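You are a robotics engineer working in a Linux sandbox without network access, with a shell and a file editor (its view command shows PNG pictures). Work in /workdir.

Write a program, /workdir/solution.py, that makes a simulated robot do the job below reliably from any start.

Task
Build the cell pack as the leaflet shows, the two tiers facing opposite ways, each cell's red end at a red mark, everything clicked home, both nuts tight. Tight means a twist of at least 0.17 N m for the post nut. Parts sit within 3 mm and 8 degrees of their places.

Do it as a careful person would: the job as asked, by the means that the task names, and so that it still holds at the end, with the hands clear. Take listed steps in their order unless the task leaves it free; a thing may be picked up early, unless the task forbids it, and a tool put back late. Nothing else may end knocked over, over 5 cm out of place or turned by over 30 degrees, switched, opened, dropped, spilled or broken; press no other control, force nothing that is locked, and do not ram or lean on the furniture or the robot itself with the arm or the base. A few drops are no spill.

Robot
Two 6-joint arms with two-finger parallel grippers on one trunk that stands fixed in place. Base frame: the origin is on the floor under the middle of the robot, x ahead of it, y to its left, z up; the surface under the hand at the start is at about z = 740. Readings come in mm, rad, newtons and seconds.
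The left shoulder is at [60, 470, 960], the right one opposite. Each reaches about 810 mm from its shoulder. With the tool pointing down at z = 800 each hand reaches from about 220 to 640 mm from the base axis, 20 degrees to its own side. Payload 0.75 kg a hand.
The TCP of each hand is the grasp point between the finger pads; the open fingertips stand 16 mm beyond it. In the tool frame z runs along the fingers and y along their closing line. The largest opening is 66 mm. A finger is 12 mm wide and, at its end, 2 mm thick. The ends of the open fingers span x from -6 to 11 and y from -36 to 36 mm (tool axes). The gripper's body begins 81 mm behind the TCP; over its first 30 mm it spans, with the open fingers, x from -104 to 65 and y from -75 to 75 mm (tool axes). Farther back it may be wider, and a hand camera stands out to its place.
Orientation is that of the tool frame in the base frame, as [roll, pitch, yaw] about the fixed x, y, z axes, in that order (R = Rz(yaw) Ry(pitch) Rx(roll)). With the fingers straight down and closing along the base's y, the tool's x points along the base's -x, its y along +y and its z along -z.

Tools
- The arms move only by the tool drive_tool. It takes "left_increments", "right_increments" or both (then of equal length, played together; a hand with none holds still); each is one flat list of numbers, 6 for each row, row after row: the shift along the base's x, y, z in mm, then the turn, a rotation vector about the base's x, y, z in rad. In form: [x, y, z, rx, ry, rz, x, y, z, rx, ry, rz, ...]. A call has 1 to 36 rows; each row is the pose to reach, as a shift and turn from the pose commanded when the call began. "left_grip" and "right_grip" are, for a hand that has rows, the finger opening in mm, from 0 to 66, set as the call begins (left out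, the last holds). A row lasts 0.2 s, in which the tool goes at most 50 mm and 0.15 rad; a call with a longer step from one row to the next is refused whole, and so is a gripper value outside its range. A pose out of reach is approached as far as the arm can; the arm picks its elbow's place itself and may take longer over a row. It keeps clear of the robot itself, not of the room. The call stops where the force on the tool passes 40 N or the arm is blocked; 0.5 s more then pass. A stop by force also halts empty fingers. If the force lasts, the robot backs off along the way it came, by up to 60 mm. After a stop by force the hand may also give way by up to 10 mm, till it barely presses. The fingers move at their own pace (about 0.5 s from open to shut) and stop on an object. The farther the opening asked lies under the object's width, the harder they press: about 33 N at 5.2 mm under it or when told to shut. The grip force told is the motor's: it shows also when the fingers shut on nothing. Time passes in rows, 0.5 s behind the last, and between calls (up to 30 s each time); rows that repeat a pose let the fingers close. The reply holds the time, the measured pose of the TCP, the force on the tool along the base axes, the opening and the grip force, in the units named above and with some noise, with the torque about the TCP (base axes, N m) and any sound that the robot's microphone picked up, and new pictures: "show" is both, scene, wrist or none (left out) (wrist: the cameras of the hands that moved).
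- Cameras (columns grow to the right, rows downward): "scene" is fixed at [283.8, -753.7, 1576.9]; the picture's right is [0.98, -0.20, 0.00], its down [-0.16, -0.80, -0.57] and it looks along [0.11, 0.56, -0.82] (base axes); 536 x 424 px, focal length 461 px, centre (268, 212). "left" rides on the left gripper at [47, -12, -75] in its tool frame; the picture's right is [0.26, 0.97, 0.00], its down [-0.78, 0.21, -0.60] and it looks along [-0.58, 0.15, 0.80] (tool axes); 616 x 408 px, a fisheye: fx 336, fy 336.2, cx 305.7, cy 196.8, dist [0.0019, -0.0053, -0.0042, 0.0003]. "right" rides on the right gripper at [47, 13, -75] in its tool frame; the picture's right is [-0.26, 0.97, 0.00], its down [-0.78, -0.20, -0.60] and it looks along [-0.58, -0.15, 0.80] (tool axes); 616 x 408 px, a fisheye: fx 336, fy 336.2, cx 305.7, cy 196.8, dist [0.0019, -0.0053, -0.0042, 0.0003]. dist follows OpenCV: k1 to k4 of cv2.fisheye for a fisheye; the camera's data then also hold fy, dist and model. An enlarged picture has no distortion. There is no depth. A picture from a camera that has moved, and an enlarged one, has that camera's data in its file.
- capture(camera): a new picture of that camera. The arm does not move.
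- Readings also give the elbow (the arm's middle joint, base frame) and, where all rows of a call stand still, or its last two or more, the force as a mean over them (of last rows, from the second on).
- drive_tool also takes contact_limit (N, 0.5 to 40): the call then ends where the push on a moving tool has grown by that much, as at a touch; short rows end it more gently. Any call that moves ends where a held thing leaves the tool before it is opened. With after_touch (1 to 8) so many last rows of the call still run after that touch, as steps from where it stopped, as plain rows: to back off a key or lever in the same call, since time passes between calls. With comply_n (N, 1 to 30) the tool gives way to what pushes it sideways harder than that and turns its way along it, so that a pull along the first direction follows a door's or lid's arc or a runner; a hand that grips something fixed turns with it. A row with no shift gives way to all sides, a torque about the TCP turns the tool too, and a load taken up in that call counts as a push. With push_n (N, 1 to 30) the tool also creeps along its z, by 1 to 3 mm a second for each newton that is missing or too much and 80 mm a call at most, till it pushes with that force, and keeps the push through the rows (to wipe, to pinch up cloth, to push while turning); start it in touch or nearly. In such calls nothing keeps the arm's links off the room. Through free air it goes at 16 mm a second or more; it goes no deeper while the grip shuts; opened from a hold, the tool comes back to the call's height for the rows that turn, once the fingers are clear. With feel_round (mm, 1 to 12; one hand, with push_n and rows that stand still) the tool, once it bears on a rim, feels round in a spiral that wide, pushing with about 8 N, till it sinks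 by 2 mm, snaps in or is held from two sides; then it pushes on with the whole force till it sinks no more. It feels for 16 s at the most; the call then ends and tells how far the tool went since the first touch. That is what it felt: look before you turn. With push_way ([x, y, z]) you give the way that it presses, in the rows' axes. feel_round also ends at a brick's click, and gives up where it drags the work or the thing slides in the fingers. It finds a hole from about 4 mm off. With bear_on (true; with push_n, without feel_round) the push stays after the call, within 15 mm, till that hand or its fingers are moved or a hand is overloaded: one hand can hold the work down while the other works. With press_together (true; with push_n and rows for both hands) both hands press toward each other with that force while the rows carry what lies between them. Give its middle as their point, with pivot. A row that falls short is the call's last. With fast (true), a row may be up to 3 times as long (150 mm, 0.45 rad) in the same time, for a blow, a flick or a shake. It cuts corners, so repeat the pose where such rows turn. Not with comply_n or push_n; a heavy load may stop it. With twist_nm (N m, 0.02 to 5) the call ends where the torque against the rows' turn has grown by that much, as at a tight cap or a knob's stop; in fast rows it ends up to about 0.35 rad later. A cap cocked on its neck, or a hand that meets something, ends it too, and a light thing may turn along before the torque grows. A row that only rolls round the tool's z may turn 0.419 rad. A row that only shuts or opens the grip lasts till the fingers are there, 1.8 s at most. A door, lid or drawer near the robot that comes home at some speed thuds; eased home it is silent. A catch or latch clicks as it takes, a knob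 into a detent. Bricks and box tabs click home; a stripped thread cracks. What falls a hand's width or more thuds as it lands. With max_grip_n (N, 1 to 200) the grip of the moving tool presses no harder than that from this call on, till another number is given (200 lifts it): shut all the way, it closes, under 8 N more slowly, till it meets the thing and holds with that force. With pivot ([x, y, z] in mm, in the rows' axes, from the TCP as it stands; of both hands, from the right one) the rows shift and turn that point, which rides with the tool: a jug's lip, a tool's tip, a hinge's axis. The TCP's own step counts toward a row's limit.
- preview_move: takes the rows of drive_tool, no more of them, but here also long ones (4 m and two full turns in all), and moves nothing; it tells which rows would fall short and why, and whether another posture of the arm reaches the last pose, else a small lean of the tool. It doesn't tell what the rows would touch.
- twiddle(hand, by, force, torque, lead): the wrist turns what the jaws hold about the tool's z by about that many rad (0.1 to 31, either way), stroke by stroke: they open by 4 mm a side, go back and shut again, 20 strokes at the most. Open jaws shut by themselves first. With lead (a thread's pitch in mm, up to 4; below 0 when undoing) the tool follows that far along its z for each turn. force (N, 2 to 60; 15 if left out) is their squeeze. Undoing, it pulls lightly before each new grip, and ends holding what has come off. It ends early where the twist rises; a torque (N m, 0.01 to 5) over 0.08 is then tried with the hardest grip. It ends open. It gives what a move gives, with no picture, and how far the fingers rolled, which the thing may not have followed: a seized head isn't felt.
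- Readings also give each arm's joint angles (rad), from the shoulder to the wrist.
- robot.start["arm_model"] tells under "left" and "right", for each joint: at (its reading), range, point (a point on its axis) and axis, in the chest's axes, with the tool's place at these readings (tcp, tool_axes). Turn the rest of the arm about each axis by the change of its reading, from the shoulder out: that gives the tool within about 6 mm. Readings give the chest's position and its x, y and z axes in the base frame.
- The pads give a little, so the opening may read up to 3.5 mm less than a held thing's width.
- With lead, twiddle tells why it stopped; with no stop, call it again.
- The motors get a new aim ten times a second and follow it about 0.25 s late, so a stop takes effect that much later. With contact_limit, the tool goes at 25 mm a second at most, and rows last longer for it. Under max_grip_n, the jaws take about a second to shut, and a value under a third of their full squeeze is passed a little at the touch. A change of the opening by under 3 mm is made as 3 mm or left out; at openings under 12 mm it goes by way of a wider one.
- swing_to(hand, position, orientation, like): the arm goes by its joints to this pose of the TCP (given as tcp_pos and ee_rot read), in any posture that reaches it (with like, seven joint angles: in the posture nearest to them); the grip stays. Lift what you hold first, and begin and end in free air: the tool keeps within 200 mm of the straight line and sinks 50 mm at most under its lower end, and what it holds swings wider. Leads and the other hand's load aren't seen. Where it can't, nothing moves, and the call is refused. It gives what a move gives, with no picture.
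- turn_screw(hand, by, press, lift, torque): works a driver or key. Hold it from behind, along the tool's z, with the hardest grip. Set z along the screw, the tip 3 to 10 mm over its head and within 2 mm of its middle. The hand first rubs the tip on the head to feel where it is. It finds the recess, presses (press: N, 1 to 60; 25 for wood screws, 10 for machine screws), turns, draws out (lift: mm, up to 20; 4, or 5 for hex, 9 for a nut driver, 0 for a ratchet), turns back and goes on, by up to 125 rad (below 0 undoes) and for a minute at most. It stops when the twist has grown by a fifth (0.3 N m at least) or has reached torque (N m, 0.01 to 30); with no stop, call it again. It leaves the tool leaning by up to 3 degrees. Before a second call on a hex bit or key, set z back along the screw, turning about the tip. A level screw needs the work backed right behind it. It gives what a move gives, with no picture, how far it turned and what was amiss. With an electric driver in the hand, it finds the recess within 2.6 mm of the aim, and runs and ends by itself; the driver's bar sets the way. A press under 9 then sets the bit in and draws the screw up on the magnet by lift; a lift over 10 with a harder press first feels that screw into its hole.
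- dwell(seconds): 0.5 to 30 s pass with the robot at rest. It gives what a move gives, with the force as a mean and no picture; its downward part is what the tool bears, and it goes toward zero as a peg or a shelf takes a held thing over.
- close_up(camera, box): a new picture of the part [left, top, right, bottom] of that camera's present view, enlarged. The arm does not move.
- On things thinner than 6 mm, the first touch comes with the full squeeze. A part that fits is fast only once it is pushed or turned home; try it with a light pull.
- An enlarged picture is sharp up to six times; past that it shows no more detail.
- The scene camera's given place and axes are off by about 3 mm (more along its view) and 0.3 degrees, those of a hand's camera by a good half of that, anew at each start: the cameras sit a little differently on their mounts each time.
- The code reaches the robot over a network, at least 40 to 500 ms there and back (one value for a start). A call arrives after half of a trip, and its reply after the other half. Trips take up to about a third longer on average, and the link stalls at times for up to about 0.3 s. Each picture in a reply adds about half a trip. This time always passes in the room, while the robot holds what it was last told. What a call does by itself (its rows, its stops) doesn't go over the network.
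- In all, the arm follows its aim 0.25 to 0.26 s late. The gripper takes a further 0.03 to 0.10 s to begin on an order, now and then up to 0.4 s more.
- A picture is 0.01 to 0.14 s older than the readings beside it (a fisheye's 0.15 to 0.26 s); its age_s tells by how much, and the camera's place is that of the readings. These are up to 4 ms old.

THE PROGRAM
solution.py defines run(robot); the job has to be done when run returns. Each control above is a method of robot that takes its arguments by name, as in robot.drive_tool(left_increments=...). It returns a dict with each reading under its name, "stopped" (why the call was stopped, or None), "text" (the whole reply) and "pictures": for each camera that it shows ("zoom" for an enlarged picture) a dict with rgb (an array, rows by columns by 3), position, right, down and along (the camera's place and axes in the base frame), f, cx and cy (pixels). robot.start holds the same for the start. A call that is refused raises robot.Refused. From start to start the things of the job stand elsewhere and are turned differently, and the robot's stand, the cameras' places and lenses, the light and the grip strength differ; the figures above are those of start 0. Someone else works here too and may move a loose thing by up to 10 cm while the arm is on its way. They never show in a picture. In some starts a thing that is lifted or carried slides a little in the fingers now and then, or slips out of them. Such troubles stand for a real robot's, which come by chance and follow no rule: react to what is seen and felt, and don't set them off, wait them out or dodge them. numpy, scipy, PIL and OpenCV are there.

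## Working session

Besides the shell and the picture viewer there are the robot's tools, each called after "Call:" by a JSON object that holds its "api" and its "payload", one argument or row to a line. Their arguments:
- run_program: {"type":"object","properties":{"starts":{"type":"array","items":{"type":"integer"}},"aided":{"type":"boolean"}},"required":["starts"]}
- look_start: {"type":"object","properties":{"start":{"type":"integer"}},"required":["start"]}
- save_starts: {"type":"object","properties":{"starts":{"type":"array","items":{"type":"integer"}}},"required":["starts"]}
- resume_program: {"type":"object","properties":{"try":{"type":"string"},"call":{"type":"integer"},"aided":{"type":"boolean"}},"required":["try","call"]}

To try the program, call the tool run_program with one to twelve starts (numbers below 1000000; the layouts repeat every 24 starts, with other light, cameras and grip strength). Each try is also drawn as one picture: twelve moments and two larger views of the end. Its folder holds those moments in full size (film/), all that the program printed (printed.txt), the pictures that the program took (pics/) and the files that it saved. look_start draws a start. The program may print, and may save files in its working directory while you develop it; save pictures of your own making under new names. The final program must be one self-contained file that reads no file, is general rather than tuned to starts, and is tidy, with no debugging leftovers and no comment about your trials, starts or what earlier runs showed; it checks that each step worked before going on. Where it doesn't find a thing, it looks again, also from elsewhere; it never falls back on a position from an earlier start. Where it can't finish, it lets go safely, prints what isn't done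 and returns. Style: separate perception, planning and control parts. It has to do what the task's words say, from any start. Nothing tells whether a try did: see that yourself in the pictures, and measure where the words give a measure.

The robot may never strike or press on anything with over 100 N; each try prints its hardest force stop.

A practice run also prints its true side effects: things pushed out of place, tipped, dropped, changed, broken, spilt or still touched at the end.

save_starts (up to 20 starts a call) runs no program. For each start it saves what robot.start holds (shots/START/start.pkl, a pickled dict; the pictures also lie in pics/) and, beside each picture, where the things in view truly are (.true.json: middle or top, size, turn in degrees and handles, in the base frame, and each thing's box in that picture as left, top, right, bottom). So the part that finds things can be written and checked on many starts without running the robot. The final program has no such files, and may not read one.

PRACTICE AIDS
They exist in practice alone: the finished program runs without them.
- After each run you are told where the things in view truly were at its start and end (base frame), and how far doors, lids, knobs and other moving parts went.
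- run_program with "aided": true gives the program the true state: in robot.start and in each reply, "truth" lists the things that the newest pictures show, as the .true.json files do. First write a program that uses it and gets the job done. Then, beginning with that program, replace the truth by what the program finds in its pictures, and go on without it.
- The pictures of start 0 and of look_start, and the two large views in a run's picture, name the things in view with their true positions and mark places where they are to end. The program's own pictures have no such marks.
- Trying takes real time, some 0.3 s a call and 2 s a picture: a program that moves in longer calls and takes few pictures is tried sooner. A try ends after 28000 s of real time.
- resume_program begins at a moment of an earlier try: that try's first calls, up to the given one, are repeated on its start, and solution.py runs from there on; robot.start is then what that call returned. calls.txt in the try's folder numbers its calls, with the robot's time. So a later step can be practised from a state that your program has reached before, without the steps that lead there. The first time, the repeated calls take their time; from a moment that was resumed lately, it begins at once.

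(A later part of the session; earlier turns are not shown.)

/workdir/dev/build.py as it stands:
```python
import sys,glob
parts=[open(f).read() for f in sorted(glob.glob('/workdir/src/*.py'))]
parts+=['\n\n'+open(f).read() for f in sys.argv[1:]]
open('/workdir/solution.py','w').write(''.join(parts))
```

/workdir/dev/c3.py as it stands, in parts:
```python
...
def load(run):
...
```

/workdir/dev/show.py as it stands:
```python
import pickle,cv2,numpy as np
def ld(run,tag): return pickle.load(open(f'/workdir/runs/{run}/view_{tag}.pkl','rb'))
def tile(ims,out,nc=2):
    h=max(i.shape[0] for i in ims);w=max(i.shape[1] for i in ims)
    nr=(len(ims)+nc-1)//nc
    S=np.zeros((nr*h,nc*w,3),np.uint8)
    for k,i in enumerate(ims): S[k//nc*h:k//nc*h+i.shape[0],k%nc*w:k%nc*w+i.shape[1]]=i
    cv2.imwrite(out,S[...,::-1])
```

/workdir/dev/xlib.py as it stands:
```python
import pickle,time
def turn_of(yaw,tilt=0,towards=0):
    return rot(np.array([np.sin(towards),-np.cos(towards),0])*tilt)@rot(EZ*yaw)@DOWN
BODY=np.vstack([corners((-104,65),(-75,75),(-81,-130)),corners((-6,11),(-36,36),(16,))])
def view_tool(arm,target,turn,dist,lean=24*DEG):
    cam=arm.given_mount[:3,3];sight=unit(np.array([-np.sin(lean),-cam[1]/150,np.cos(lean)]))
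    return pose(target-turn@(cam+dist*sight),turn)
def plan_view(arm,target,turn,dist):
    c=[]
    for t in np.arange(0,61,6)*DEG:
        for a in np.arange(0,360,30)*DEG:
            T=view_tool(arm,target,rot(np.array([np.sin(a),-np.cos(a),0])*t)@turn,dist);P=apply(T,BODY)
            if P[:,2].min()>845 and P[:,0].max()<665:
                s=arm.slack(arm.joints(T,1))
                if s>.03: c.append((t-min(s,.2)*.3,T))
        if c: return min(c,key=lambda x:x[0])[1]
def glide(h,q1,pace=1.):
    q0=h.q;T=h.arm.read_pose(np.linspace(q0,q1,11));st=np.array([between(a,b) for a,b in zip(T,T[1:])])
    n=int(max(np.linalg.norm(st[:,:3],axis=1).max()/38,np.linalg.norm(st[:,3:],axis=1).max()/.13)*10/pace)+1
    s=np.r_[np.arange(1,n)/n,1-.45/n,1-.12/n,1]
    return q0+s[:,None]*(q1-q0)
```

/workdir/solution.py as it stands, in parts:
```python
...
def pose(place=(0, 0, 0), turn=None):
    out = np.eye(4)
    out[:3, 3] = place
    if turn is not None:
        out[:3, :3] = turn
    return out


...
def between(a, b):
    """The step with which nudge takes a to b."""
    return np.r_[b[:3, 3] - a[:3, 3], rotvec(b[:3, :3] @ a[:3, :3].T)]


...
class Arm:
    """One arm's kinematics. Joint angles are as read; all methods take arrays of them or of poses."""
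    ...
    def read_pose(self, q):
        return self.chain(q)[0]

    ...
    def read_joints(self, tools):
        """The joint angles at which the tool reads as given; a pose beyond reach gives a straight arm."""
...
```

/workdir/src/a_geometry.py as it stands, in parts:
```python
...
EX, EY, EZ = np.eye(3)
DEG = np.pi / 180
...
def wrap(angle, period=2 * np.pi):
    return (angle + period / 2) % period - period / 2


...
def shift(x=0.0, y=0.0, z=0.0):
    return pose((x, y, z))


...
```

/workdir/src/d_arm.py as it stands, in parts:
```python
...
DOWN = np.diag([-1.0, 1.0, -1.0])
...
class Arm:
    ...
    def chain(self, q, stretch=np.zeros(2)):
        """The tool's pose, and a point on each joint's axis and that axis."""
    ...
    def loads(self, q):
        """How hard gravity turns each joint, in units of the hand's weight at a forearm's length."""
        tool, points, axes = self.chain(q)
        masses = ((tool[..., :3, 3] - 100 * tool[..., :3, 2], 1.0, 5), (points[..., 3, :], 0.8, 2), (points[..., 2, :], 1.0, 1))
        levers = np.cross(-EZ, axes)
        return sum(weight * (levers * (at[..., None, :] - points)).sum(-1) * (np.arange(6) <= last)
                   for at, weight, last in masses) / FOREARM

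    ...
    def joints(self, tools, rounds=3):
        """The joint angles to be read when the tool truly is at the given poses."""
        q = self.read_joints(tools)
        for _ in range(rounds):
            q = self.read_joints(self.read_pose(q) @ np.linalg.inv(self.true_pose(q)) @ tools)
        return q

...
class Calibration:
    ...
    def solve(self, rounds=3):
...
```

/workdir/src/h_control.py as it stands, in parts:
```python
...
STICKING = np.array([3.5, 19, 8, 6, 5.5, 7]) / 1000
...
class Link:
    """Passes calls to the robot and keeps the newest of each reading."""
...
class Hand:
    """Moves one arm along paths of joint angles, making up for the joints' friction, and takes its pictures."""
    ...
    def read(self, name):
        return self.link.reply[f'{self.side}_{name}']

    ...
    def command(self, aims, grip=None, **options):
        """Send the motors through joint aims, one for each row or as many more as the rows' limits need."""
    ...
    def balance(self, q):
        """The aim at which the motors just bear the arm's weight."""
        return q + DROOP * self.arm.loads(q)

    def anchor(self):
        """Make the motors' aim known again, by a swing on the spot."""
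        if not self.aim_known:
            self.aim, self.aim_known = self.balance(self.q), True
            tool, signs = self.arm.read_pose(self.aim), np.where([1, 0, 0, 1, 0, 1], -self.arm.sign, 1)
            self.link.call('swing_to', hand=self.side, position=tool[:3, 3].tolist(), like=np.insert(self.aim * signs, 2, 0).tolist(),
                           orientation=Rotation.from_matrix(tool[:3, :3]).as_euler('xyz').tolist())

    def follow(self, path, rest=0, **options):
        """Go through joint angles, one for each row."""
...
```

```bash
cd /workdir; cat runs/014_start7/log.txt | head -24; cat > dev/t2.py <<'E'
import pickle,numpy as np
np.set_printoptions(precision=1,suppress=True,linewidth=160)
L=pickle.load(open('runs/014_start7/x3.pkl','rb'))
# lead after moves, by direction
for j in range(6):
    X=[];Y=[]
    for s,tag,t,aim,q,way,ld in L:
        if tag in('transit','down') and way[j]!=0: X.append([ld[j],way[j],way[j]*ld[j]*(j==1)]);Y.append((aim-q)[j]*1e3)
    X=np.array(X);Y=np.array(Y);c=np.linalg.lstsq(X,Y,rcond=None)[0];print(j,c,'res %.1f'%np.std(Y-X@c),'load',np.percentile(X[:,0],[0,50,100]).round(2).tolist())
# creep rate vs lead
D=np.array([0,-7,-4.5,-15,-30,0])
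for j in range(6):
    R=[]
    for a,b in zip(L,L[1:]):
        if b[1]=='creep': R.append(((b[3]-a[4])[j]*1e3-D[j]*b[6][j],(b[4]-a[4])[j]*1e3))
    R=np.array(R);o=np.argsort(R[:,0]);print(j,' '.join('%.1f:%.2f(%.1f)'%(c[:,0].mean(),np.median(c[:,1]),abs(c[:,1]).max()) for c in np.array_split(R[o],10)))
E
python3 dev/t2.py; python3 - <<'E'
import pickle
s=pickle.load(open('/workdir/shots/0/start.pkl','rb'));print([k for k in s]);print(s['text'][:1500] if 'text' in s else '')
E
```

```text
l 0.6 [1.6 1.6 1.5 1.2 0.4 0.7 0.5 0.3] z -2.4 -0.9
l 0.8 [2.7 1.3 0.8 0.5 1.6 0.6 0.3 0.2] z -1.8 0.3
l 1.0 [1.8 0.6 0.7 0.5 0.4 0.8 2.7 2.2] z -2.3 -2.5
l 0.6 [1.2 1.1 1.2 1.  0.6 0.5 0.6 1.6] z 0.0 2.2
l 0.8 [1.1 1.1 0.7 0.7 1.3 0.6 1.5 0.2] z -0.4 -1.3
l 1.0 [2.1 1.1 1.2 2.5 2.2 1.7 2.1 0.7] z -0.7 -1.4
l 0.6 [2.2 1.4 1.1 1.  1.  0.9 0.7 0.3] z -1.6 -0.7
l 0.8 [1.6 0.7 1.7 1.7 1.3 0.5 0.1 0.3] z -0.5 -1.2
l 1.0 [1.9 0.5 0.9 2.9 2.4 1.2 1.4 1.6] z -2.4 -4.5
l 0.6 [2.  1.5 0.7 0.3 0.7 1.  0.4 0.4] z -3.1 -1.2
l 0.8 [0.4 1.4 1.6 0.9 1.  2.3 1.8 0.2] z 0.4 -3.0
l 1.0 [1.6 0.3 0.3 0.8 0.6 2.1 1.3 0.6] z -1.7 -2.9
r 0.6 [1.9 1.4 1.2 0.9 0.5 0.3 0.3 0.3] z -2.2 -0.1
r 0.8 [1.1 0.4 0.6 0.8 0.2 0.4 0.3 1. ] z 0.7 1.8
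r 1.0 [2.1 0.3 0.8 2.6 0.8 0.3 1.5 1. ] z -1.9 -0.9
r 0.6 [0.5 0.5 1.  0.4 0.9 1.3 1.3 1.7] z 1.5 3.0
r 0.8 [0.3 0.5 0.6 0.6 1.5 0.6 1.  0.8] z 1.2 0.7
r 1.0 [1.6 0.2 0.3 2.5 1.3 1.3 0.9 0.8] z -0.9 1.2
r 0.6 [1.4 0.7 0.8 0.6 0.6 0.4 0.6 0.3] z -0.8 0.9
r 0.8 [0.9 0.9 1.  0.6 1.1 1.6 1.1 1. ] z 0.3 2.1
r 1.0 [0.9 0.6 2.9 2.7 2.1 0.5 1.4 0.7] z -1.0 -0.0
r 0.6 [1.3 0.9 0.3 0.2 0.8 0.2 0.2 0.5] z -0.3 1.1
r 0.8 [0.5 1.  1.2 0.9 1.9 0.2 1.9 0.1] z 1.7 4.8
r 1.0 [1.7 0.9 1.4 2.9 2.9 2.4 0.7 1.3] z -1.4 2.7
0 [0.  2.4 0. ] res 1.4 load [0.0, 0.0, 0.0]
1 [-7.   6.9  4. ] res 2.0 load [1.22, 2.93, 4.24]
2 [-3.5  6.2  0. ] res 3.8 load [1.33, 1.58, 1.8]
3 [-24.3   1.8   0. ] res 3.8 load [-0.14, -0.0, 0.15]
4 [-34.8   3.2   0. ] res 3.8 load [-0.12, 0.03, 0.15]
5 [0.  2.9 0. ] res 4.7 load [-0.0, 0.0, 0.0]
0 -3.3:-1.44(5.6) -2.5:-0.86(5.0) -2.1:-0.34(1.7) -0.9:0.02(1.1) 0.2:0.01(3.0) 1.2:0.17(2.5) 2.0:-0.03(4.3) 2.6:0.31(1.5) 3.1:0.38(2.2) 3.5:0.98(4.2)
1 -17.2:-0.66(2.6) -16.5:-0.39(2.7) -13.2:-0.07(1.7) -10.8:-0.41(3.4) -9.4:-0.20(1.7) -6.3:-0.21(2.8) 0.9:0.16(1.3) 9.8:0.34(3.5) 16.6:0.02(3.1) 20.1:1.31(5.5)
2 -4.4:-1.71(6.4) -4.1:-1.70(5.8) -2.7:-1.71(6.5) -2.0:-1.42(8.6) -1.4:-0.32(2.6) -0.8:-0.93(7.0) 1.5:-0.61(17.0) 6.3:0.50(5.7) 10.0:2.57(15.1) 11.5:4.94(9.1)
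3 -5.4:-4.04(15.2) -4.2:-1.13(8.9) -3.2:-2.93(12.0) -2.0:-0.43(8.6) -0.2:0.09(6.2) 2.1:1.16(15.5) 3.0:1.81(16.1) 3.7:2.22(5.4) 4.7:1.97(8.9) 5.7:4.59(14.0)
4 -5.9:-1.05(5.6) -4.9:-0.76(6.0) -3.8:-0.59(6.4) -2.9:-0.59(6.8) -2.2:1.13(5.0) -1.8:0.15(5.6) -0.4:0.19(4.4) 2.0:-0.55(7.4) 4.7:2.12(9.4) 7.1:2.72(7.3)
5 -1.8:-1.62(12.3) -0.9:-0.75(15.2) -0.6:-1.50(15.8) -0.3:0.00(19.9) -0.1:-0.94(14.1) 0.1:0.01(10.7) 0.3:-0.70(15.0) 0.6:-0.11(4.7) 1.0:-0.14(4.6) 2.3:0.49(12.5)
['stopped', 'text', 't', 'left_tcp_pos', 'left_ee_rot', 'left_force', 'left_wrist_torque', 'left_finger_gap', 'left_grip_force', 'left_joint angles', 'left_elbow', 'right_tcp_pos', 'right_ee_rot', 'right_force', 'right_wrist_torque', 'right_finger_gap', 'right_grip_force', 'right_joint angles', 'right_elbow', 'chest position', 'chest axes', 'pictures', 'arm_model']
t: 0.0
left_tcp_pos: [343.3, 85.7, 1012.2]
left_ee_rot: [3.131, -0.011, 3.14]
left_force: [0.2, -0.6, 0.4]
left_wrist_torque: [-0.03, 0.0, 0.0]
left_finger_gap: 66.0
left_grip_force: 0.1
left_joint angles: [0.934, 0.435, 0.0, 1.121, 0.002, 1.602, 0.932]
left_elbow: [167.0, 324.9, 1207.0]
right_tcp_pos: [307.9, -175.2, 1087.2]
right_ee_rot: [-3.133, -0.005, 3.14]
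right_force: [1.4, 0.0, 0.3]
right_wrist_torque: [0.0, 0.04, -0.02]
right_finger_gap: 66.0
right_grip_force: 0.0
right_joint angles: [0.873, 0.099, 0.0, 1.356, -0.002, 1.696, 0.873]
right_elbow: [117.1, -402.1, 1253.0]
chest position: [-0.0, -0.1, 959.9]
chest axes: [[1.0, 0.0, 0.0], [0.0, 1.0, 0.0], [0.0, 0.0, 1.0]]
```

```bash
cd /workdir; cat > dev/t2.py <<'E'
import pickle,numpy as np
np.set_printoptions(precision=1,suppress=True,linewidth=200,floatmode='fixed')
L=pickle.load(open('runs/014_start7/x3.pkl','rb'))
for k in (0,3,6,15,18):
    S=L[10*k+1:10*k+10];q0=S[0][4]
    print(k,S[0][4].round(2).tolist())
    for j in(2,3,4,5):
        print(j,'aim',np.array([(s[3]-q0)[j] for s in S])*1e3,' q',np.array([(s[4]-q0)[j] for s in S])*1e3)
E
python3 dev/t2.py
```

```text
0 [-0.13, -0.02, 2.43, -0.85, 0.31, 1.7]
2 aim [  2.6  -7.5  -7.6  -8.6  -8.3  -8.1  -9.5 -10.6  -8.1]  q [ 0.0 -0.1 -1.1 -0.7 -0.6 -2.0 -3.1 -3.0 -2.6]
3 aim [ -0.9  -3.8  -3.1   0.1  -9.5 -16.4  -5.6  -2.2  -2.1]  q [  0.0   0.7   3.9  -5.7 -12.6  -1.8   1.6   1.7 -10.3]
4 aim [-6.7 -3.6 -3.3 -0.6  0.9 -2.2  0.3  2.2  1.8]  q [ 0.0  0.2  1.1  0.5 -0.6  1.7  2.5  0.8  1.9]
5 aim [-0.4  1.3 -2.3 -5.7  5.0 10.1 -0.7 -4.6 -4.7]  q [ 0.0 -2.7 -6.0  4.9  9.9 -0.8 -4.7 -4.7  4.3]
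3 [-0.93, 0.68, 1.19, 0.03, 1.16, -0.65]
2 aim [  2.1  -8.3  -6.9  -7.0  -8.8 -10.5  -0.9  -8.0  -5.4]  q [ 0.0  1.4  1.3 -0.5 -3.1 -2.2  0.4 -6.7 -6.6]
3 aim [-1.5 -0.0 -2.3  1.3  1.2 -0.6  0.3 -6.6 -4.5]  q [ 0.0  1.3 -2.3 -2.4 -4.2 -3.3 -3.0 -8.2 -7.7]
4 aim [-7.5 -3.5 -6.2 -5.6 -4.3 -3.2 -1.0 -7.0  4.3]  q [ 0.0 -2.7 -2.2 -0.8  0.3 -4.2 -3.6  1.1  3.8]
5 aim [-4.4 -0.6 -1.0 -1.3 -1.0  0.6  0.7  0.7 -0.0]  q [ 0.0 -0.2 -1.1 -0.9  0.5  0.3  1.2 -1.4 -2.0]
6 [-0.42, 0.27, 1.9, 0.18, 0.97, -0.8]
2 aim [-1.1 -7.8 -8.7 -8.7 -8.4 -8.4 -8.5 -8.6 -9.2]  q [ 0.0 -0.9 -0.9 -0.6 -0.6 -0.7 -0.8 -1.4 -1.5]
3 aim [5.2 3.8 5.6 7.2 5.5 5.5 6.3 4.4 3.4]  q [0.0 1.8 3.5 1.7 1.7 2.5 0.7 2.4 2.4]
4 aim [-3.5 -3.3 -5.5 -6.1 -7.0 -7.0 -7.2 -7.9 -8.0]  q [ 0.0 -2.2 -2.8 -3.7 -3.7 -3.9 -4.5 -5.1 -4.8]
5 aim [-4.0 -0.6 -0.2 -1.8 -0.8 -0.8 -1.7  0.6 -1.6]  q [ 0.0  0.3 -1.4 -0.4 -0.4 -1.4  0.8 -1.5 -1.5]
15 [0.83, 0.84, 0.87, -0.0, 1.42, 1.14]
2 aim [ -5.1  -7.6  -3.2  -7.4  -1.8  -4.7   2.3  -4.0 -11.5]  q [  0.0  -4.4   0.9  -1.8   3.7   1.1   4.4 -12.7 -10.6]
3 aim [-2.5 -2.6  0.8 -2.3  0.8 -2.6  1.1  3.4 -2.3]  q [ 0.0 -2.8  1.3 -2.8  1.0 -2.5  0.5  1.2  0.9]
4 aim [ 1.9 -3.3  4.0 -3.8  0.2 -7.6 -6.0 -5.2  7.0]  q [ 0.0  1.0 -0.5 -1.3 -4.3 -9.3 -1.9  3.7 10.0]
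5 aim [ 0.5  0.2  0.2  1.4  0.4  1.4 -1.7 -1.0 -2.9]  q [ 0.0  0.3  1.1  0.3  0.9 -1.0 -2.1 -1.5 -3.2]
18 [0.98, 0.39, 1.83, -0.65, 1.14, 2.24]
2 aim [  0.3  -7.6  -7.8  -5.1  -5.4  -5.7  -8.1 -12.3 -10.7]  q [ 0.0 -2.4 -3.4 -3.2 -4.4 -3.9 -4.7 -4.0 -6.4]
3 aim [-5.5 -4.2 -3.7 -2.6 -2.8 -1.2 -3.1 -3.0 -3.2]  q [ 0.0  0.5  1.5  1.4  3.0  1.1  1.2 -0.2  3.2]
4 aim [-2.0 -2.9 -0.2  2.4  1.5  2.6  1.1  1.5  0.3]  q [ 0.0 -1.0 -0.8 -1.0 -0.2  0.5  4.4  2.9  4.5]
5 aim [ 2.4  1.2  0.2 -1.2 -1.4 -1.5  0.1 -0.4 -0.1]  q [ 0.0 -0.1 -1.4 -1.6 -1.6 -0.0 -0.9 -0.4 -1.1]
```

```bash
cd /workdir; cat > dev/t2.py <<'E'
exec(open('/workdir/dev/lib.py').read())
np.set_printoptions(precision=4,suppress=True,linewidth=200)
st,log,G=pickle.load(open('/workdir/runs/009_start0/calib.pkl','rb'))
print(log[0].keys(),[e['h'][0] for e in log])
R=[e['r'] for e in log if e['h']=='right'][2:14]
for k in('left_tcp_pos','left_ee_rot','left_joint angles','left_elbow'):
    a=np.array([r[k] for r in R]);print(k,a[0].tolist(),'\n  diff std',np.diff(wrap(a) if 'rot' not in k else wrap(a-a[0]),axis=0).std(0)/1.414)
for r in R[:6]: print(r['left_tcp_pos'],r['left_ee_rot'],r['left_joint angles'])
E
python3 dev/t2.py
```

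```text
dict_keys(['tag', 'h', 'p', 'R', 'r']) ['r', 'r', 'r', 'r', 'r', 'r', 'r', 'r', 'r', 'r', 'r', 'r', 'r', 'r', 'r', 'r', 'r', 'r', 'r', 'r', 'r', 'r', 'r', 'r', 'r', 'r', 'r', 'r', 'r', 'r', 'r', 'r', 'r', 'r', 'r', 'r', 'r', 'r', 'r', 'r', 'r', 'r', 'r', 'r', 'r', 'r', 'r', 'r', 'r', 'r', 'r', 'r', 'r', 'r', 'r', 'r', 'r', 'r', 'r', 'r', 'r', 'r', 'r', 'r', 'r', 'r', 'r', 'r', 'r', 'r', 'r', 'r', 'r', 'r', 'r', 'r', 'l', 'l', 'l', 'l', 'l', 'l', 'l', 'l', 'l', 'l', 'l', 'l', 'l', 'l', 'l', 'l', 'l', 'l', 'l', 'l', 'l', 'l', 'l', 'l', 'l', 'l', 'l', 'l', 'l', 'l', 'l', 'l', 'l', 'l', 'l', 'l', 'l', 'l', 'l', 'l', 'l', 'l', 'l', 'l', 'l', 'l', 'l', 'l', 'l', 'l', 'l', 'l', 'l', 'l', 'l', 'l', 'l', 'l', 'l', 'l', 'l', 'l', 'l', 'l', 'l', 'l', 'l', 'l', 'l', 'l', 'l', 'l', 'l', 'l', 'l', 'l', 'l']
left_tcp_pos [299.4, 401.2, 1005.2] 
  diff std [0.0895 0.0352 0.0436]
left_ee_rot [-3.133, -0.005, 3.141] 
  diff std [0.0004 0.0004 0.0004]
left_joint angles [0.272, -0.344, 0.0, 2.107, 0.01, 1.381, 0.271] 
  diff std [0.0002 0.0006 0.     0.0002 0.     0.0002 0.    ]
left_elbow [17.0, 481.9, 1263.0] 
  diff std [1.113  0.0472 0.2063]
[299.4, 401.2, 1005.2] [-3.133, -0.005, 3.141] [0.272, -0.344, 0.0, 2.107, 0.01, 1.381, 0.271]
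[299.0, 401.3, 1005.2] [-3.133, -0.005, -3.14] [0.272, -0.344, 0.0, 2.108, 0.01, 1.381, 0.271]
[298.9, 401.3, 1005.2] [-3.133, -0.005, -3.14] [0.272, -0.344, 0.0, 2.108, 0.01, 1.381, 0.271]
[298.9, 401.4, 1005.3] [-3.133, -0.005, -3.14] [0.272, -0.346, 0.0, 2.108, 0.01, 1.381, 0.271]
[298.7, 401.4, 1005.4] [-3.133, -0.005, -3.14] [0.271, -0.346, 0.0, 2.108, 0.01, 1.382, 0.271]
[298.6, 401.5, 1005.5] [-3.133, -0.005, -3.14] [0.271, -0.346, 0.0, 2.108, 0.01, 1.382, 0.271]
```

```bash
cd /workdir; cat > dev/t2.py <<'E'
exec(open('/workdir/dev/lib.py').read())
np.set_printoptions(precision=2,suppress=True,linewidth=200)
st,log,G=pickle.load(open('/workdir/runs/009_start0/calib.pkl','rb'))
for s in('right','left'):
  a=Arm(s,np.eye(4));D=[];E=[]
  for e in log:
    r=e['r'];T=pose(r[s+'_tcp_pos'],Rotation.from_euler('xyz',r[s+'_ee_rot']).as_matrix())
    qj=np.delete(r[s+'_joint angles'],2)*np.where([1,0,0,1,0,1],-a.sign,1)
    if e['h']==s: D.append(np.r_[wrap(a.read_joints(T)-qj)*1e3,between(a.read_pose(qj),T)*[1,1,1,1e3,1e3,1e3]])
  D=np.array(D);print(s,'mean',D.mean(0),'\n std',D.std(0))
print(st['arm_model']['left'])
E
python3 dev/t2.py; grep -n "def " dev/base0.py; sed -n 1,40p runs/014_start7/solution.py >/dev/null; grep -n "STICKING\|SLIDING\|DROOP" runs/014_start7/solution.py
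```

```text
right mean [ 0.01 -0.05  0.36 -0.15 -0.58  0.88  0.01 -0.04 -0.11 -0.07 -0.34 -0.68] 
 std [0.61 0.96 1.44 1.08 1.3  1.07 0.26 0.31 0.33 1.16 1.17 1.03]
left mean [-0.06  0.12 -0.01  0.22 -0.47 -1.02  0.08 -0.02 -0.07 -0.02 -0.05  0.9 ] 
 std [0.69 0.78 1.07 1.46 1.14 1.48 0.29 0.29 0.32 0.92 1.13 1.06]
{'at': [0.93445, 0.43476, 0.0, 1.1198, 0.00192, 1.60239, 0.93201], 'range': [[-3.05433, 3.05433], [-1.81514, 1.22173], [0.0, 0.0], [0.03491, 3.10669], [-3.05433, 3.05433], [-1.8326, 2.19911], [-3.05433, 3.05433]], 'point': [[60.0, 470.0, -48.0], [60.0, 470.0, 0.0], [60.0, 470.0, 0.0], [167.2, 324.9, 247.0], [286.0, 164.1, 250.3], [345.4, 83.7, 251.9], [344.3, 84.9, 147.2]], 'axis': [[0.0, 0.0, -1.0], [0.8042, 0.5943, 0.0], [0.0, 0.0, 0.0], [0.8042, 0.5943, 0.0], [-0.5942, 0.8041, -0.0163], [0.8043, 0.5943, -0.002], [0.0107, -0.0112, 0.9999]], 'slides': [False, False, False, False, False, False, False], 'tcp': [343.4, 85.9, 52.2], 'tool_axes': [[-1.0, 0.0016, 0.0099], [0.0018, 0.9999, 0.0111], [-0.0099, 0.0112, -0.9999]]}
3:def Rm(rpy): return Rot.from_euler('xyz',rpy).as_matrix()
4:def Rv(w): return Rot.from_rotvec(w).as_matrix()
5:def logR(R): return Rot.from_matrix(R).as_rotvec()
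7:def Rz(a): c,s=np.cos(a),np.sin(a); return np.array([[c,-s,0],[s,c,0],[0,0,1.]])
8:def Ry(a): c,s=np.cos(a),np.sin(a); return np.array([[c,0,s],[0,1.,0],[-s,0,c]])
9:def Rx(a): c,s=np.cos(a),np.sin(a); return np.array([[1.,0,0],[0,c,-s],[0,s,c]])
14:def ik(h,p,R):
23:def margin(h,p,R):
28:    def __init__(s,robot,h):
31:    def go(s,p,R=None,step=40,hold=2,grip=None,**kw):
45:    def swing(s,p,R):
51:def pix(pic,P):
56:def viewpose(h,P,az,tilt,dist,clear=825):
75:def view(a,P,az,tilt,dist,halves,clear=825,tag=''):
615:DROOP = np.array([0, -6.2, -2, -4, -4, 0]) / 1000
616:SLIDING = np.array([2.5, 17, 6, 2, 2, 2]) / 1000
617:STICKING = np.array([3.5, 19, 8, 6, 5.5, 7]) / 1000
685:        return q + DROOP * self.arm.loads(q)
701:            aims.append(self.balance(q) + way * SLIDING)
711:        self.command([self.balance(q) + share * STICKING * np.clip(wanted / 0.3, -1, 1)] * rows)
```

```bash
cd /workdir; cat > dev/x4.py <<'E'
def run(robot):
    link=Link(robot);H={s:Hand(link,s) for s in('left','right')};LOG=[]
    PARK={s:H[s].arm.joints(pose((330,H[s].arm.sign*480,980),DOWN)) for s in H}
    for s,h in H.items(): h.follow(glide(h,PARK[s]));h.anchor()
    rng=np.random.default_rng(1);h=H['right'];s='right'
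    def log(tag): LOG.append((tag,link.reply['t'],h.aim.copy(),h.q,np.delete(h.read('joint angles'),2)*np.where([1,0,0,1,0,1],-h.arm.sign,1),h.reading,h.arm.loads(h.q)))
    for T in (pose((490,-30,850),turn_of(0,25*DEG)),pose((480,-100,850),turn_of(.5)),pose((350,-300,850),turn_of(1.,.3,1))):
        h.follow(glide(h,h.arm.joints(shift(z=25)@T)));log('transit')
        h.follow(h.arm.joints(np.array([shift(z=z)@T for z in(19,13,8,4,1.5,0)])));log('down')
        a0=h.balance(LOG[-1][4])
        for k in range(4): h.command([a0]*2);log('hold')
        for f in (.2,.4,.6,.8,1,1.2,1.4,0,0,-.2,-.4,-.6,-.8,-1,-1.2,-1.4,0):
            h.command([h.balance(LOG[-1][4])+f*STICKING]*2);log('%.1f'%f)
    pickle.dump(LOG,open('x4.pkl','wb'))
E
python3 dev/build.py dev/xlib.py dev/x4.py; python3 dev/mock.py
```

```text
Traceback (most recent call last):
  File "/workdir/dev/mock.py", line 31, in <module>
    import os;os.makedirs('/tmp/mock',exist_ok=True);os.chdir('/tmp/mock');m=Mock();runpy.run_path('/workdir/solution.py')['run'](m);print('mock ok',m.n,m.r['t'])
                                                                                    ~~~~~~~~~~~~~~~~~~~~~~~~~~~~~~~~~~~~~~~~~~~~~^^^
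  File "/workdir/solution.py", line 766, in run
    for k in range(4): h.command([a0]*2);log('hold')
                       ~~~~~~~~~^^^^^^^^
  File "/workdir/solution.py", line 675, in command
    reply = self.link.call('drive_tool', **{f'{self.side}_increments': np.ravel(steps[:count]).tolist()}, **options)
  File "/workdir/solution.py", line 628, in call
    self.reply.update(getattr(self.robot, tool)(**arguments))
                      ~~~~~~~~~~~~~~~~~~~~~~~~~^^^^^^^^^^^^^
  File "/workdir/dev/mock.py", line 21, in drive_tool
    Q=Rot.from_rotvec(np.vstack([np.zeros(3),r[:,3:]]));assert (Q[1:]*Q[:-1].inv()).magnitude().max()<=.15
                                                               ^^^^^^^^^^^^^^^^^^^^^^^^^^^^^^^^^^^^^^^^^^^
AssertionError
```

Call:
{"api": "run_program", "payload": {
  "starts": [7]
}}

```text
start 7: the program ran to its end; ended at 97 s after 73 calls; force stops 0; side effects: none; picture: runs/015_start7/film.png
truly, at the start (base frame, mm): pack base middle [562.0, -100.0, 782.0], turned -90.0 degrees; upper cell holder middle [565.0, 170.0, 761.0], turned 90.0 degrees; fuse deck middle [565.0, -370.0, 767.0], turned -90.0 degrees; lithium cell middle [335.0, 58.0, 755.0], turned 102.0 degrees; lithium cell middle [433.0, 134.0, 760.0], turned 69.0 degrees; lithium cell middle [334.0, 143.0, 755.0], turned 95.0 degrees; lithium cell middle [415.0, 189.0, 759.0], turned -90.0 degrees; lithium cell middle [415.0, 227.0, 759.0], turned 90.0 degrees; lithium cell middle [452.0, 292.0, 759.0], turned -171.0 degrees; lithium cell middle [415.0, -275.0, 759.0], turned 90.0 degrees; lithium cell middle [415.0, -313.0, 759.0], turned -90.0 degrees; lithium cell middle [333.0, -309.0, 755.0], turned 74.0 degrees; lithium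 cell middle [330.0, -397.0, 749.0], turned 176.0 degrees; lithium cell middle [425.0, -435.0, 759.0], turned 173.0 degrees; lithium cell middle [405.0, -589.0, 749.0], turned -116.0 degrees; post nut middle [449.0, -120.0, 758.0], turned 130.0 degrees
truly, at the end (base frame, mm): pack base middle [562.0, -100.0, 782.0], turned -90.0 degrees; upper cell holder middle [565.0, 170.0, 761.0], turned 90.0 degrees; fuse deck middle [565.0, -370.0, 767.0], turned -90.0 degrees; lithium cell middle [335.0, 58.0, 755.0], turned 102.0 degrees; lithium cell middle [433.0, 134.0, 760.0], turned 69.0 degrees; lithium cell middle [334.0, 143.0, 755.0], turned 95.0 degrees; lithium cell middle [415.0, 189.0, 759.0], turned -90.0 degrees; lithium cell middle [415.0, 227.0, 759.0], turned 90.0 degrees; lithium cell middle [452.0, 292.0, 759.0], turned -171.0 degrees; lithium cell middle [415.0, -275.0, 759.0], turned 90.0 degrees; lithium cell middle [415.0, -313.0, 759.0], turned -90.0 degrees; lithium cell middle [333.0, -309.0, 755.0], turned 74.0 degrees; lithium cell middle [330.0, -397.0, 749.0], turned 176.0 degrees; lithium cell middle [425.0, -435.0, 759.0], turned 173.0 degrees; lithium cell middle [405.0, -589.0, 749.0], turned -116.0 degrees; post nut middle [449.0, -120.0, 758.0], turned 130.0 degrees
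```

```bash
cd /workdir; cat > dev/t2.py <<'E'
exec(open('/workdir/dev/lib.py').read())
np.set_printoptions(precision=1,suppress=True,linewidth=220,floatmode='fixed')
L=pickle.load(open('runs/015_start7/x4.pkl','rb'))
f=lambda v:' '.join('%5.1f'%x for x in v)
for b in(0,1):
  S=L[23*b+1:23*b+23];q0=S[0][4];print(q0)
  for tag,t,aim,q,qj,T,ld in S: print('%5s'%tag,'aim',f((aim-q0)*1e3),'| qj',' '.join('%3d'%round(x) for x in (qj-q0)*1e3),'| pose-qj',f((q-qj)*1e3))
E
python3 dev/t2.py
```

```text
[ 0.9  0.9  0.9 -0.4  1.1  1.0]
 down aim   3.5  -7.4   4.2 -10.6  -7.3   7.9 | qj   0   0   0   0   0   0 | pose-qj   0.0  -0.1   0.4  -1.3   0.2   1.9
 hold aim   0.0 -26.9  -3.7  -0.4  -0.3   0.0 | qj   0   0   0   5   3  -2 | pose-qj  -0.4  -0.3   0.9   0.6   0.3   0.3
 hold aim   0.0 -26.9  -3.7  -0.4  -0.3   0.0 | qj   0   0   0   6   3  -2 | pose-qj  -0.3   0.7  -1.7  -0.6   2.6   1.9
 hold aim   0.0 -26.9  -3.7  -0.4  -0.3   0.0 | qj   0   0  -1   6   3  -2 | pose-qj   0.2  -0.4   1.2  -2.9   0.9   3.7
 hold aim   0.0 -26.9  -3.7  -0.4  -0.3   0.0 | qj   0   0  -1   6   3  -2 | pose-qj  -0.2  -1.3   2.7  -1.7  -1.5   2.9
  0.2 aim   0.7 -23.1  -3.1   6.8   3.8  -0.6 | qj   0   0   2   8   3   0 | pose-qj  -0.3   0.6  -0.2  -0.6  -0.6   1.8
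  0.4 aim   1.4 -19.3   1.5  10.0   4.9   2.8 | qj   0   0   4  15   2  -2 | pose-qj  -0.7   0.5  -0.5  -0.1   0.9   1.3
  0.6 aim   2.1 -15.5   5.1  18.2   5.0   2.2 | qj   0   0   6  22   5  -2 | pose-qj  -0.4  -0.3   1.1   0.2  -0.9   1.0
  0.8 aim   2.8 -11.7   8.8  26.4   9.1   3.6 | qj   0   0  14  29   9   1 | pose-qj  -0.1   1.7  -1.8  -1.1  -0.2   1.4
  1.0 aim   3.5  -7.8  18.4  34.6  14.2   8.0 | qj   0   2  21  36  10   7 | pose-qj   1.0  -0.3   0.2  -2.9  -0.1   3.3
  1.2 aim   4.2  -2.0  27.0  42.8  16.4  15.4 | qj   2   5  27  47  19  10 | pose-qj   0.3   0.5  -1.8  -2.2  -0.3   3.0
  1.4 aim   6.9   4.9  34.6  55.0  26.5  19.8 | qj   4  12  41  54  23  21 | pose-qj  -0.2  -0.4  -0.2  -1.0  -0.4   0.4
  0.0 aim   4.0 -14.7  37.4  53.6  22.8  21.0 | qj   4  16  39  55  30  21 | pose-qj  -0.2  -2.6   3.4  -0.4  -3.8   0.5
  0.0 aim   4.0 -10.7  35.4  54.6  29.8  21.0 | qj   4  16  39  59  30  21 | pose-qj  -0.2  -1.8   2.3  -1.2  -2.3   0.8
 -0.2 aim   3.3 -14.5  33.8  57.4  28.7  19.6 | qj   4  16  37  61  33  17 | pose-qj   0.1   0.0  -1.8  -1.7   1.6   3.1
 -0.4 aim   2.6 -18.3  30.2  58.2  30.6  14.2 | qj   4  14  32  62  37  15 | pose-qj  -0.2   1.5  -1.7  -0.7   0.9   2.4
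 -0.6 aim   1.9 -24.1  23.6  58.0  33.5  10.8 | qj   4  14  28  64  38   5 | pose-qj  -1.1   1.4  -0.2   0.4   1.4  -1.0
 -0.8 aim   1.2 -27.9  18.0  58.8  33.4  -0.6 | qj   2  14  23  66  38  -6 | pose-qj   0.4  -0.5   1.9  -1.3  -1.6   1.6
 -1.0 aim  -1.5 -31.7  11.4  59.6  32.3 -13.0 | qj   0  12  23  64  33 -14 | pose-qj  -0.3   1.2   0.3   1.0  -1.0  -0.2
 -1.2 aim  -4.2 -37.6   9.8  56.4  26.2 -22.4 | qj  -2  12  14  55  30 -19 | pose-qj   1.2  -0.3   1.4  -0.2  -1.1   1.9
 -1.4 aim  -6.9 -41.4  -0.8  46.2  22.1 -28.8 | qj  -7  11  11  55  28 -32 | pose-qj   1.0  -0.3   0.5  -0.9  -0.3   2.2
  0.0 aim  -7.0 -15.8   7.4  54.6  27.8 -32.0 | qj  -7  11  11  59  28 -33 | pose-qj   0.8  -0.5   0.7  -1.8  -1.0   1.6
[0.7 0.9 0.9 0.0 1.4 0.2]
 down aim  -0.8  -3.4  -3.2   0.0  -1.6   0.2 | qj   0   0   0   0   0   0 | pose-qj  -0.4   0.6   1.4  -2.4  -1.3   2.1
 hold aim   0.0 -26.3  -3.5   0.0  -0.0   0.0 | qj   0   0  -3  -2   3   0 | pose-qj  -0.2   2.1  -0.6   0.0   1.1   0.2
 hold aim   0.0 -26.3  -3.5   0.0  -0.0   0.0 | qj   0   0  -1  -2   3   0 | pose-qj  -0.2   2.2  -2.5   0.0   0.9   0.2
 hold aim   0.0 -26.3  -3.5   0.0  -0.0   0.0 | qj   0   0  -1  -2   3   0 | pose-qj  -0.2   1.6  -1.2   0.0   0.2   0.2
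 hold aim   0.0 -26.3  -3.5   0.0  -0.0   0.0 | qj   0   0  -1  -2   3   0 | pose-qj  -0.2   1.7  -1.0   0.0  -0.0   0.2
  0.2 aim   0.7 -22.5  -2.9  -0.8   4.1   1.4 | qj   0   0   0  -2   3   0 | pose-qj   0.2  -0.1   1.3   0.0  -1.6   0.6
  0.4 aim   1.4 -18.7  -0.3   0.4   5.2   2.8 | qj   0   0   4  -2   5   0 | pose-qj  -0.1  -0.8   1.4  -0.0  -1.8   0.3
  0.6 aim   2.1 -14.8   5.3   1.6   8.3   4.2 | qj   0   0   6  -2  12   0 | pose-qj   0.4  -1.0   3.5  -0.2  -4.6   0.8
  0.8 aim   2.8 -11.0   8.9   2.8  16.4   5.6 | qj   1   0  12   0  14   0 | pose-qj   0.5   0.3   2.7  -1.7  -1.9   1.7
  1.0 aim   4.5  -7.2  16.5   6.0  19.5   7.0 | qj   1   2  16   5  17   0 | pose-qj  -0.0  -0.0   1.2   1.5  -1.6  -0.4
  1.2 aim   5.2  -1.4  22.1  12.2  23.6   8.4 | qj   3   7  23  12  24   7 | pose-qj  -0.6   0.5  -0.7   0.2  -1.0   0.9
  1.4 aim   7.9   7.5  30.7  20.4  31.8  16.8 | qj   5  14  32  19  31  17 | pose-qj   0.1   0.6  -0.9  -0.2   0.2  -0.9
  0.0 aim   5.0 -12.1  28.6  19.0  31.1  17.0 | qj   7  14  33  19  33  17 | pose-qj  -0.5   0.7   0.6   0.7  -1.4   0.4
  0.0 aim   7.0 -12.1  29.6  19.0  33.1  17.0 | qj   7  14  33  19  31  17 | pose-qj  -0.6   0.4   1.2   0.6   0.3   0.2
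 -0.2 aim   6.3 -15.9  28.0  17.8  30.0  15.6 | qj   7  14  33  19  35  17 | pose-qj  -0.6  -0.9   1.9   0.6  -3.1   0.2
 -0.4 aim   5.6 -19.7  26.4  16.6  32.9  14.2 | qj   7  14  35  19  31  17 | pose-qj  -0.5   0.1  -0.4   0.4  -0.9   0.4
 -0.6 aim   4.9 -23.5  26.8  15.4  27.8  12.8 | qj   7  13  26  19  36  17 | pose-qj  -0.5   0.6  -0.7  -0.6   0.0   0.7
 -0.8 aim   4.2 -28.3  16.2  14.2  31.7  11.4 | qj   7  13  23  19  35   8 | pose-qj  -0.7  -0.4  -0.3  -0.4  -0.4   1.6
 -1.0 aim   3.5 -32.1  11.6  13.0  29.6   1.0 | qj   7  13  19  10  33   3 | pose-qj  -1.7  -1.8   2.2   1.4  -1.1   1.0
 -1.2 aim   2.8 -36.0   5.9   2.8  26.5  -5.4 | qj   7  11  18   1  28  -2 | pose-qj  -1.0   0.2   1.4   0.5  -3.4   0.4
 -1.4 aim   2.1 -41.8   3.3  -7.4  20.4 -11.8 | qj   5   9   6  -7  26  -7 | pose-qj   0.7   1.6  -2.4  -0.3   0.4  -0.1
  0.0 aim   5.0 -17.2   2.5  -7.0  26.1  -7.0 | qj   5  11  11  -7  21  -7 | pose-qj   0.8  -3.0   4.2  -0.3  -3.5   0.1
```

```bash
cd /workdir; cat > dev/t2.py <<'E'
exec(open('/workdir/dev/lib.py').read())
L=pickle.load(open('runs/014_start7/x3.pkl','rb'))
A={s:Arm(s,np.eye(4)) for s in('left','right')}
for j in(2,3,4,5):
  for side in('left','right'):
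    X=[];Y=[]
    for s,tag,t,aim,q,way,ld in L:
        if s==side and tag in('transit','down') and way[j]!=0:
            T,p,ax=A[s].chain(q);lv=np.cross(-EZ,ax[j])
            X.append([ld[j],lv@T[:3,0],lv@T[:3,1],way[j],1]);Y.append((aim-q)[j]*1e3)
    X=np.array(X);Y=np.array(Y);c=np.linalg.solve(X.T@X+np.diag([.001,.1,.1,0,1]),X.T@Y);print(j,side,c,'res %.1f'%np.std(Y-X@c))
E
python3 dev/t2.py
```

```text
2 left [-4.14  0.11  1.26  6.19 -0.37] res 2.8
2 right [-0.49  3.56 -1.14  5.94 -1.15] res 3.4
3 left [-49.06  -4.94   0.17   0.34   1.84] res 3.1
3 right [ 6.14  0.42 -4.01  3.79 -1.96] res 3.1
4 left [-41.78   0.49   0.     3.34   2.2 ] res 2.6
4 right [-43.34  -3.66  -0.45   3.73  -0.9 ] res 3.7
5 left [ 0.    1.26  7.02  1.15 -0.37] res 4.0
5 right [-0.   -1.68 -0.02  4.62  0.83] res 3.9
```

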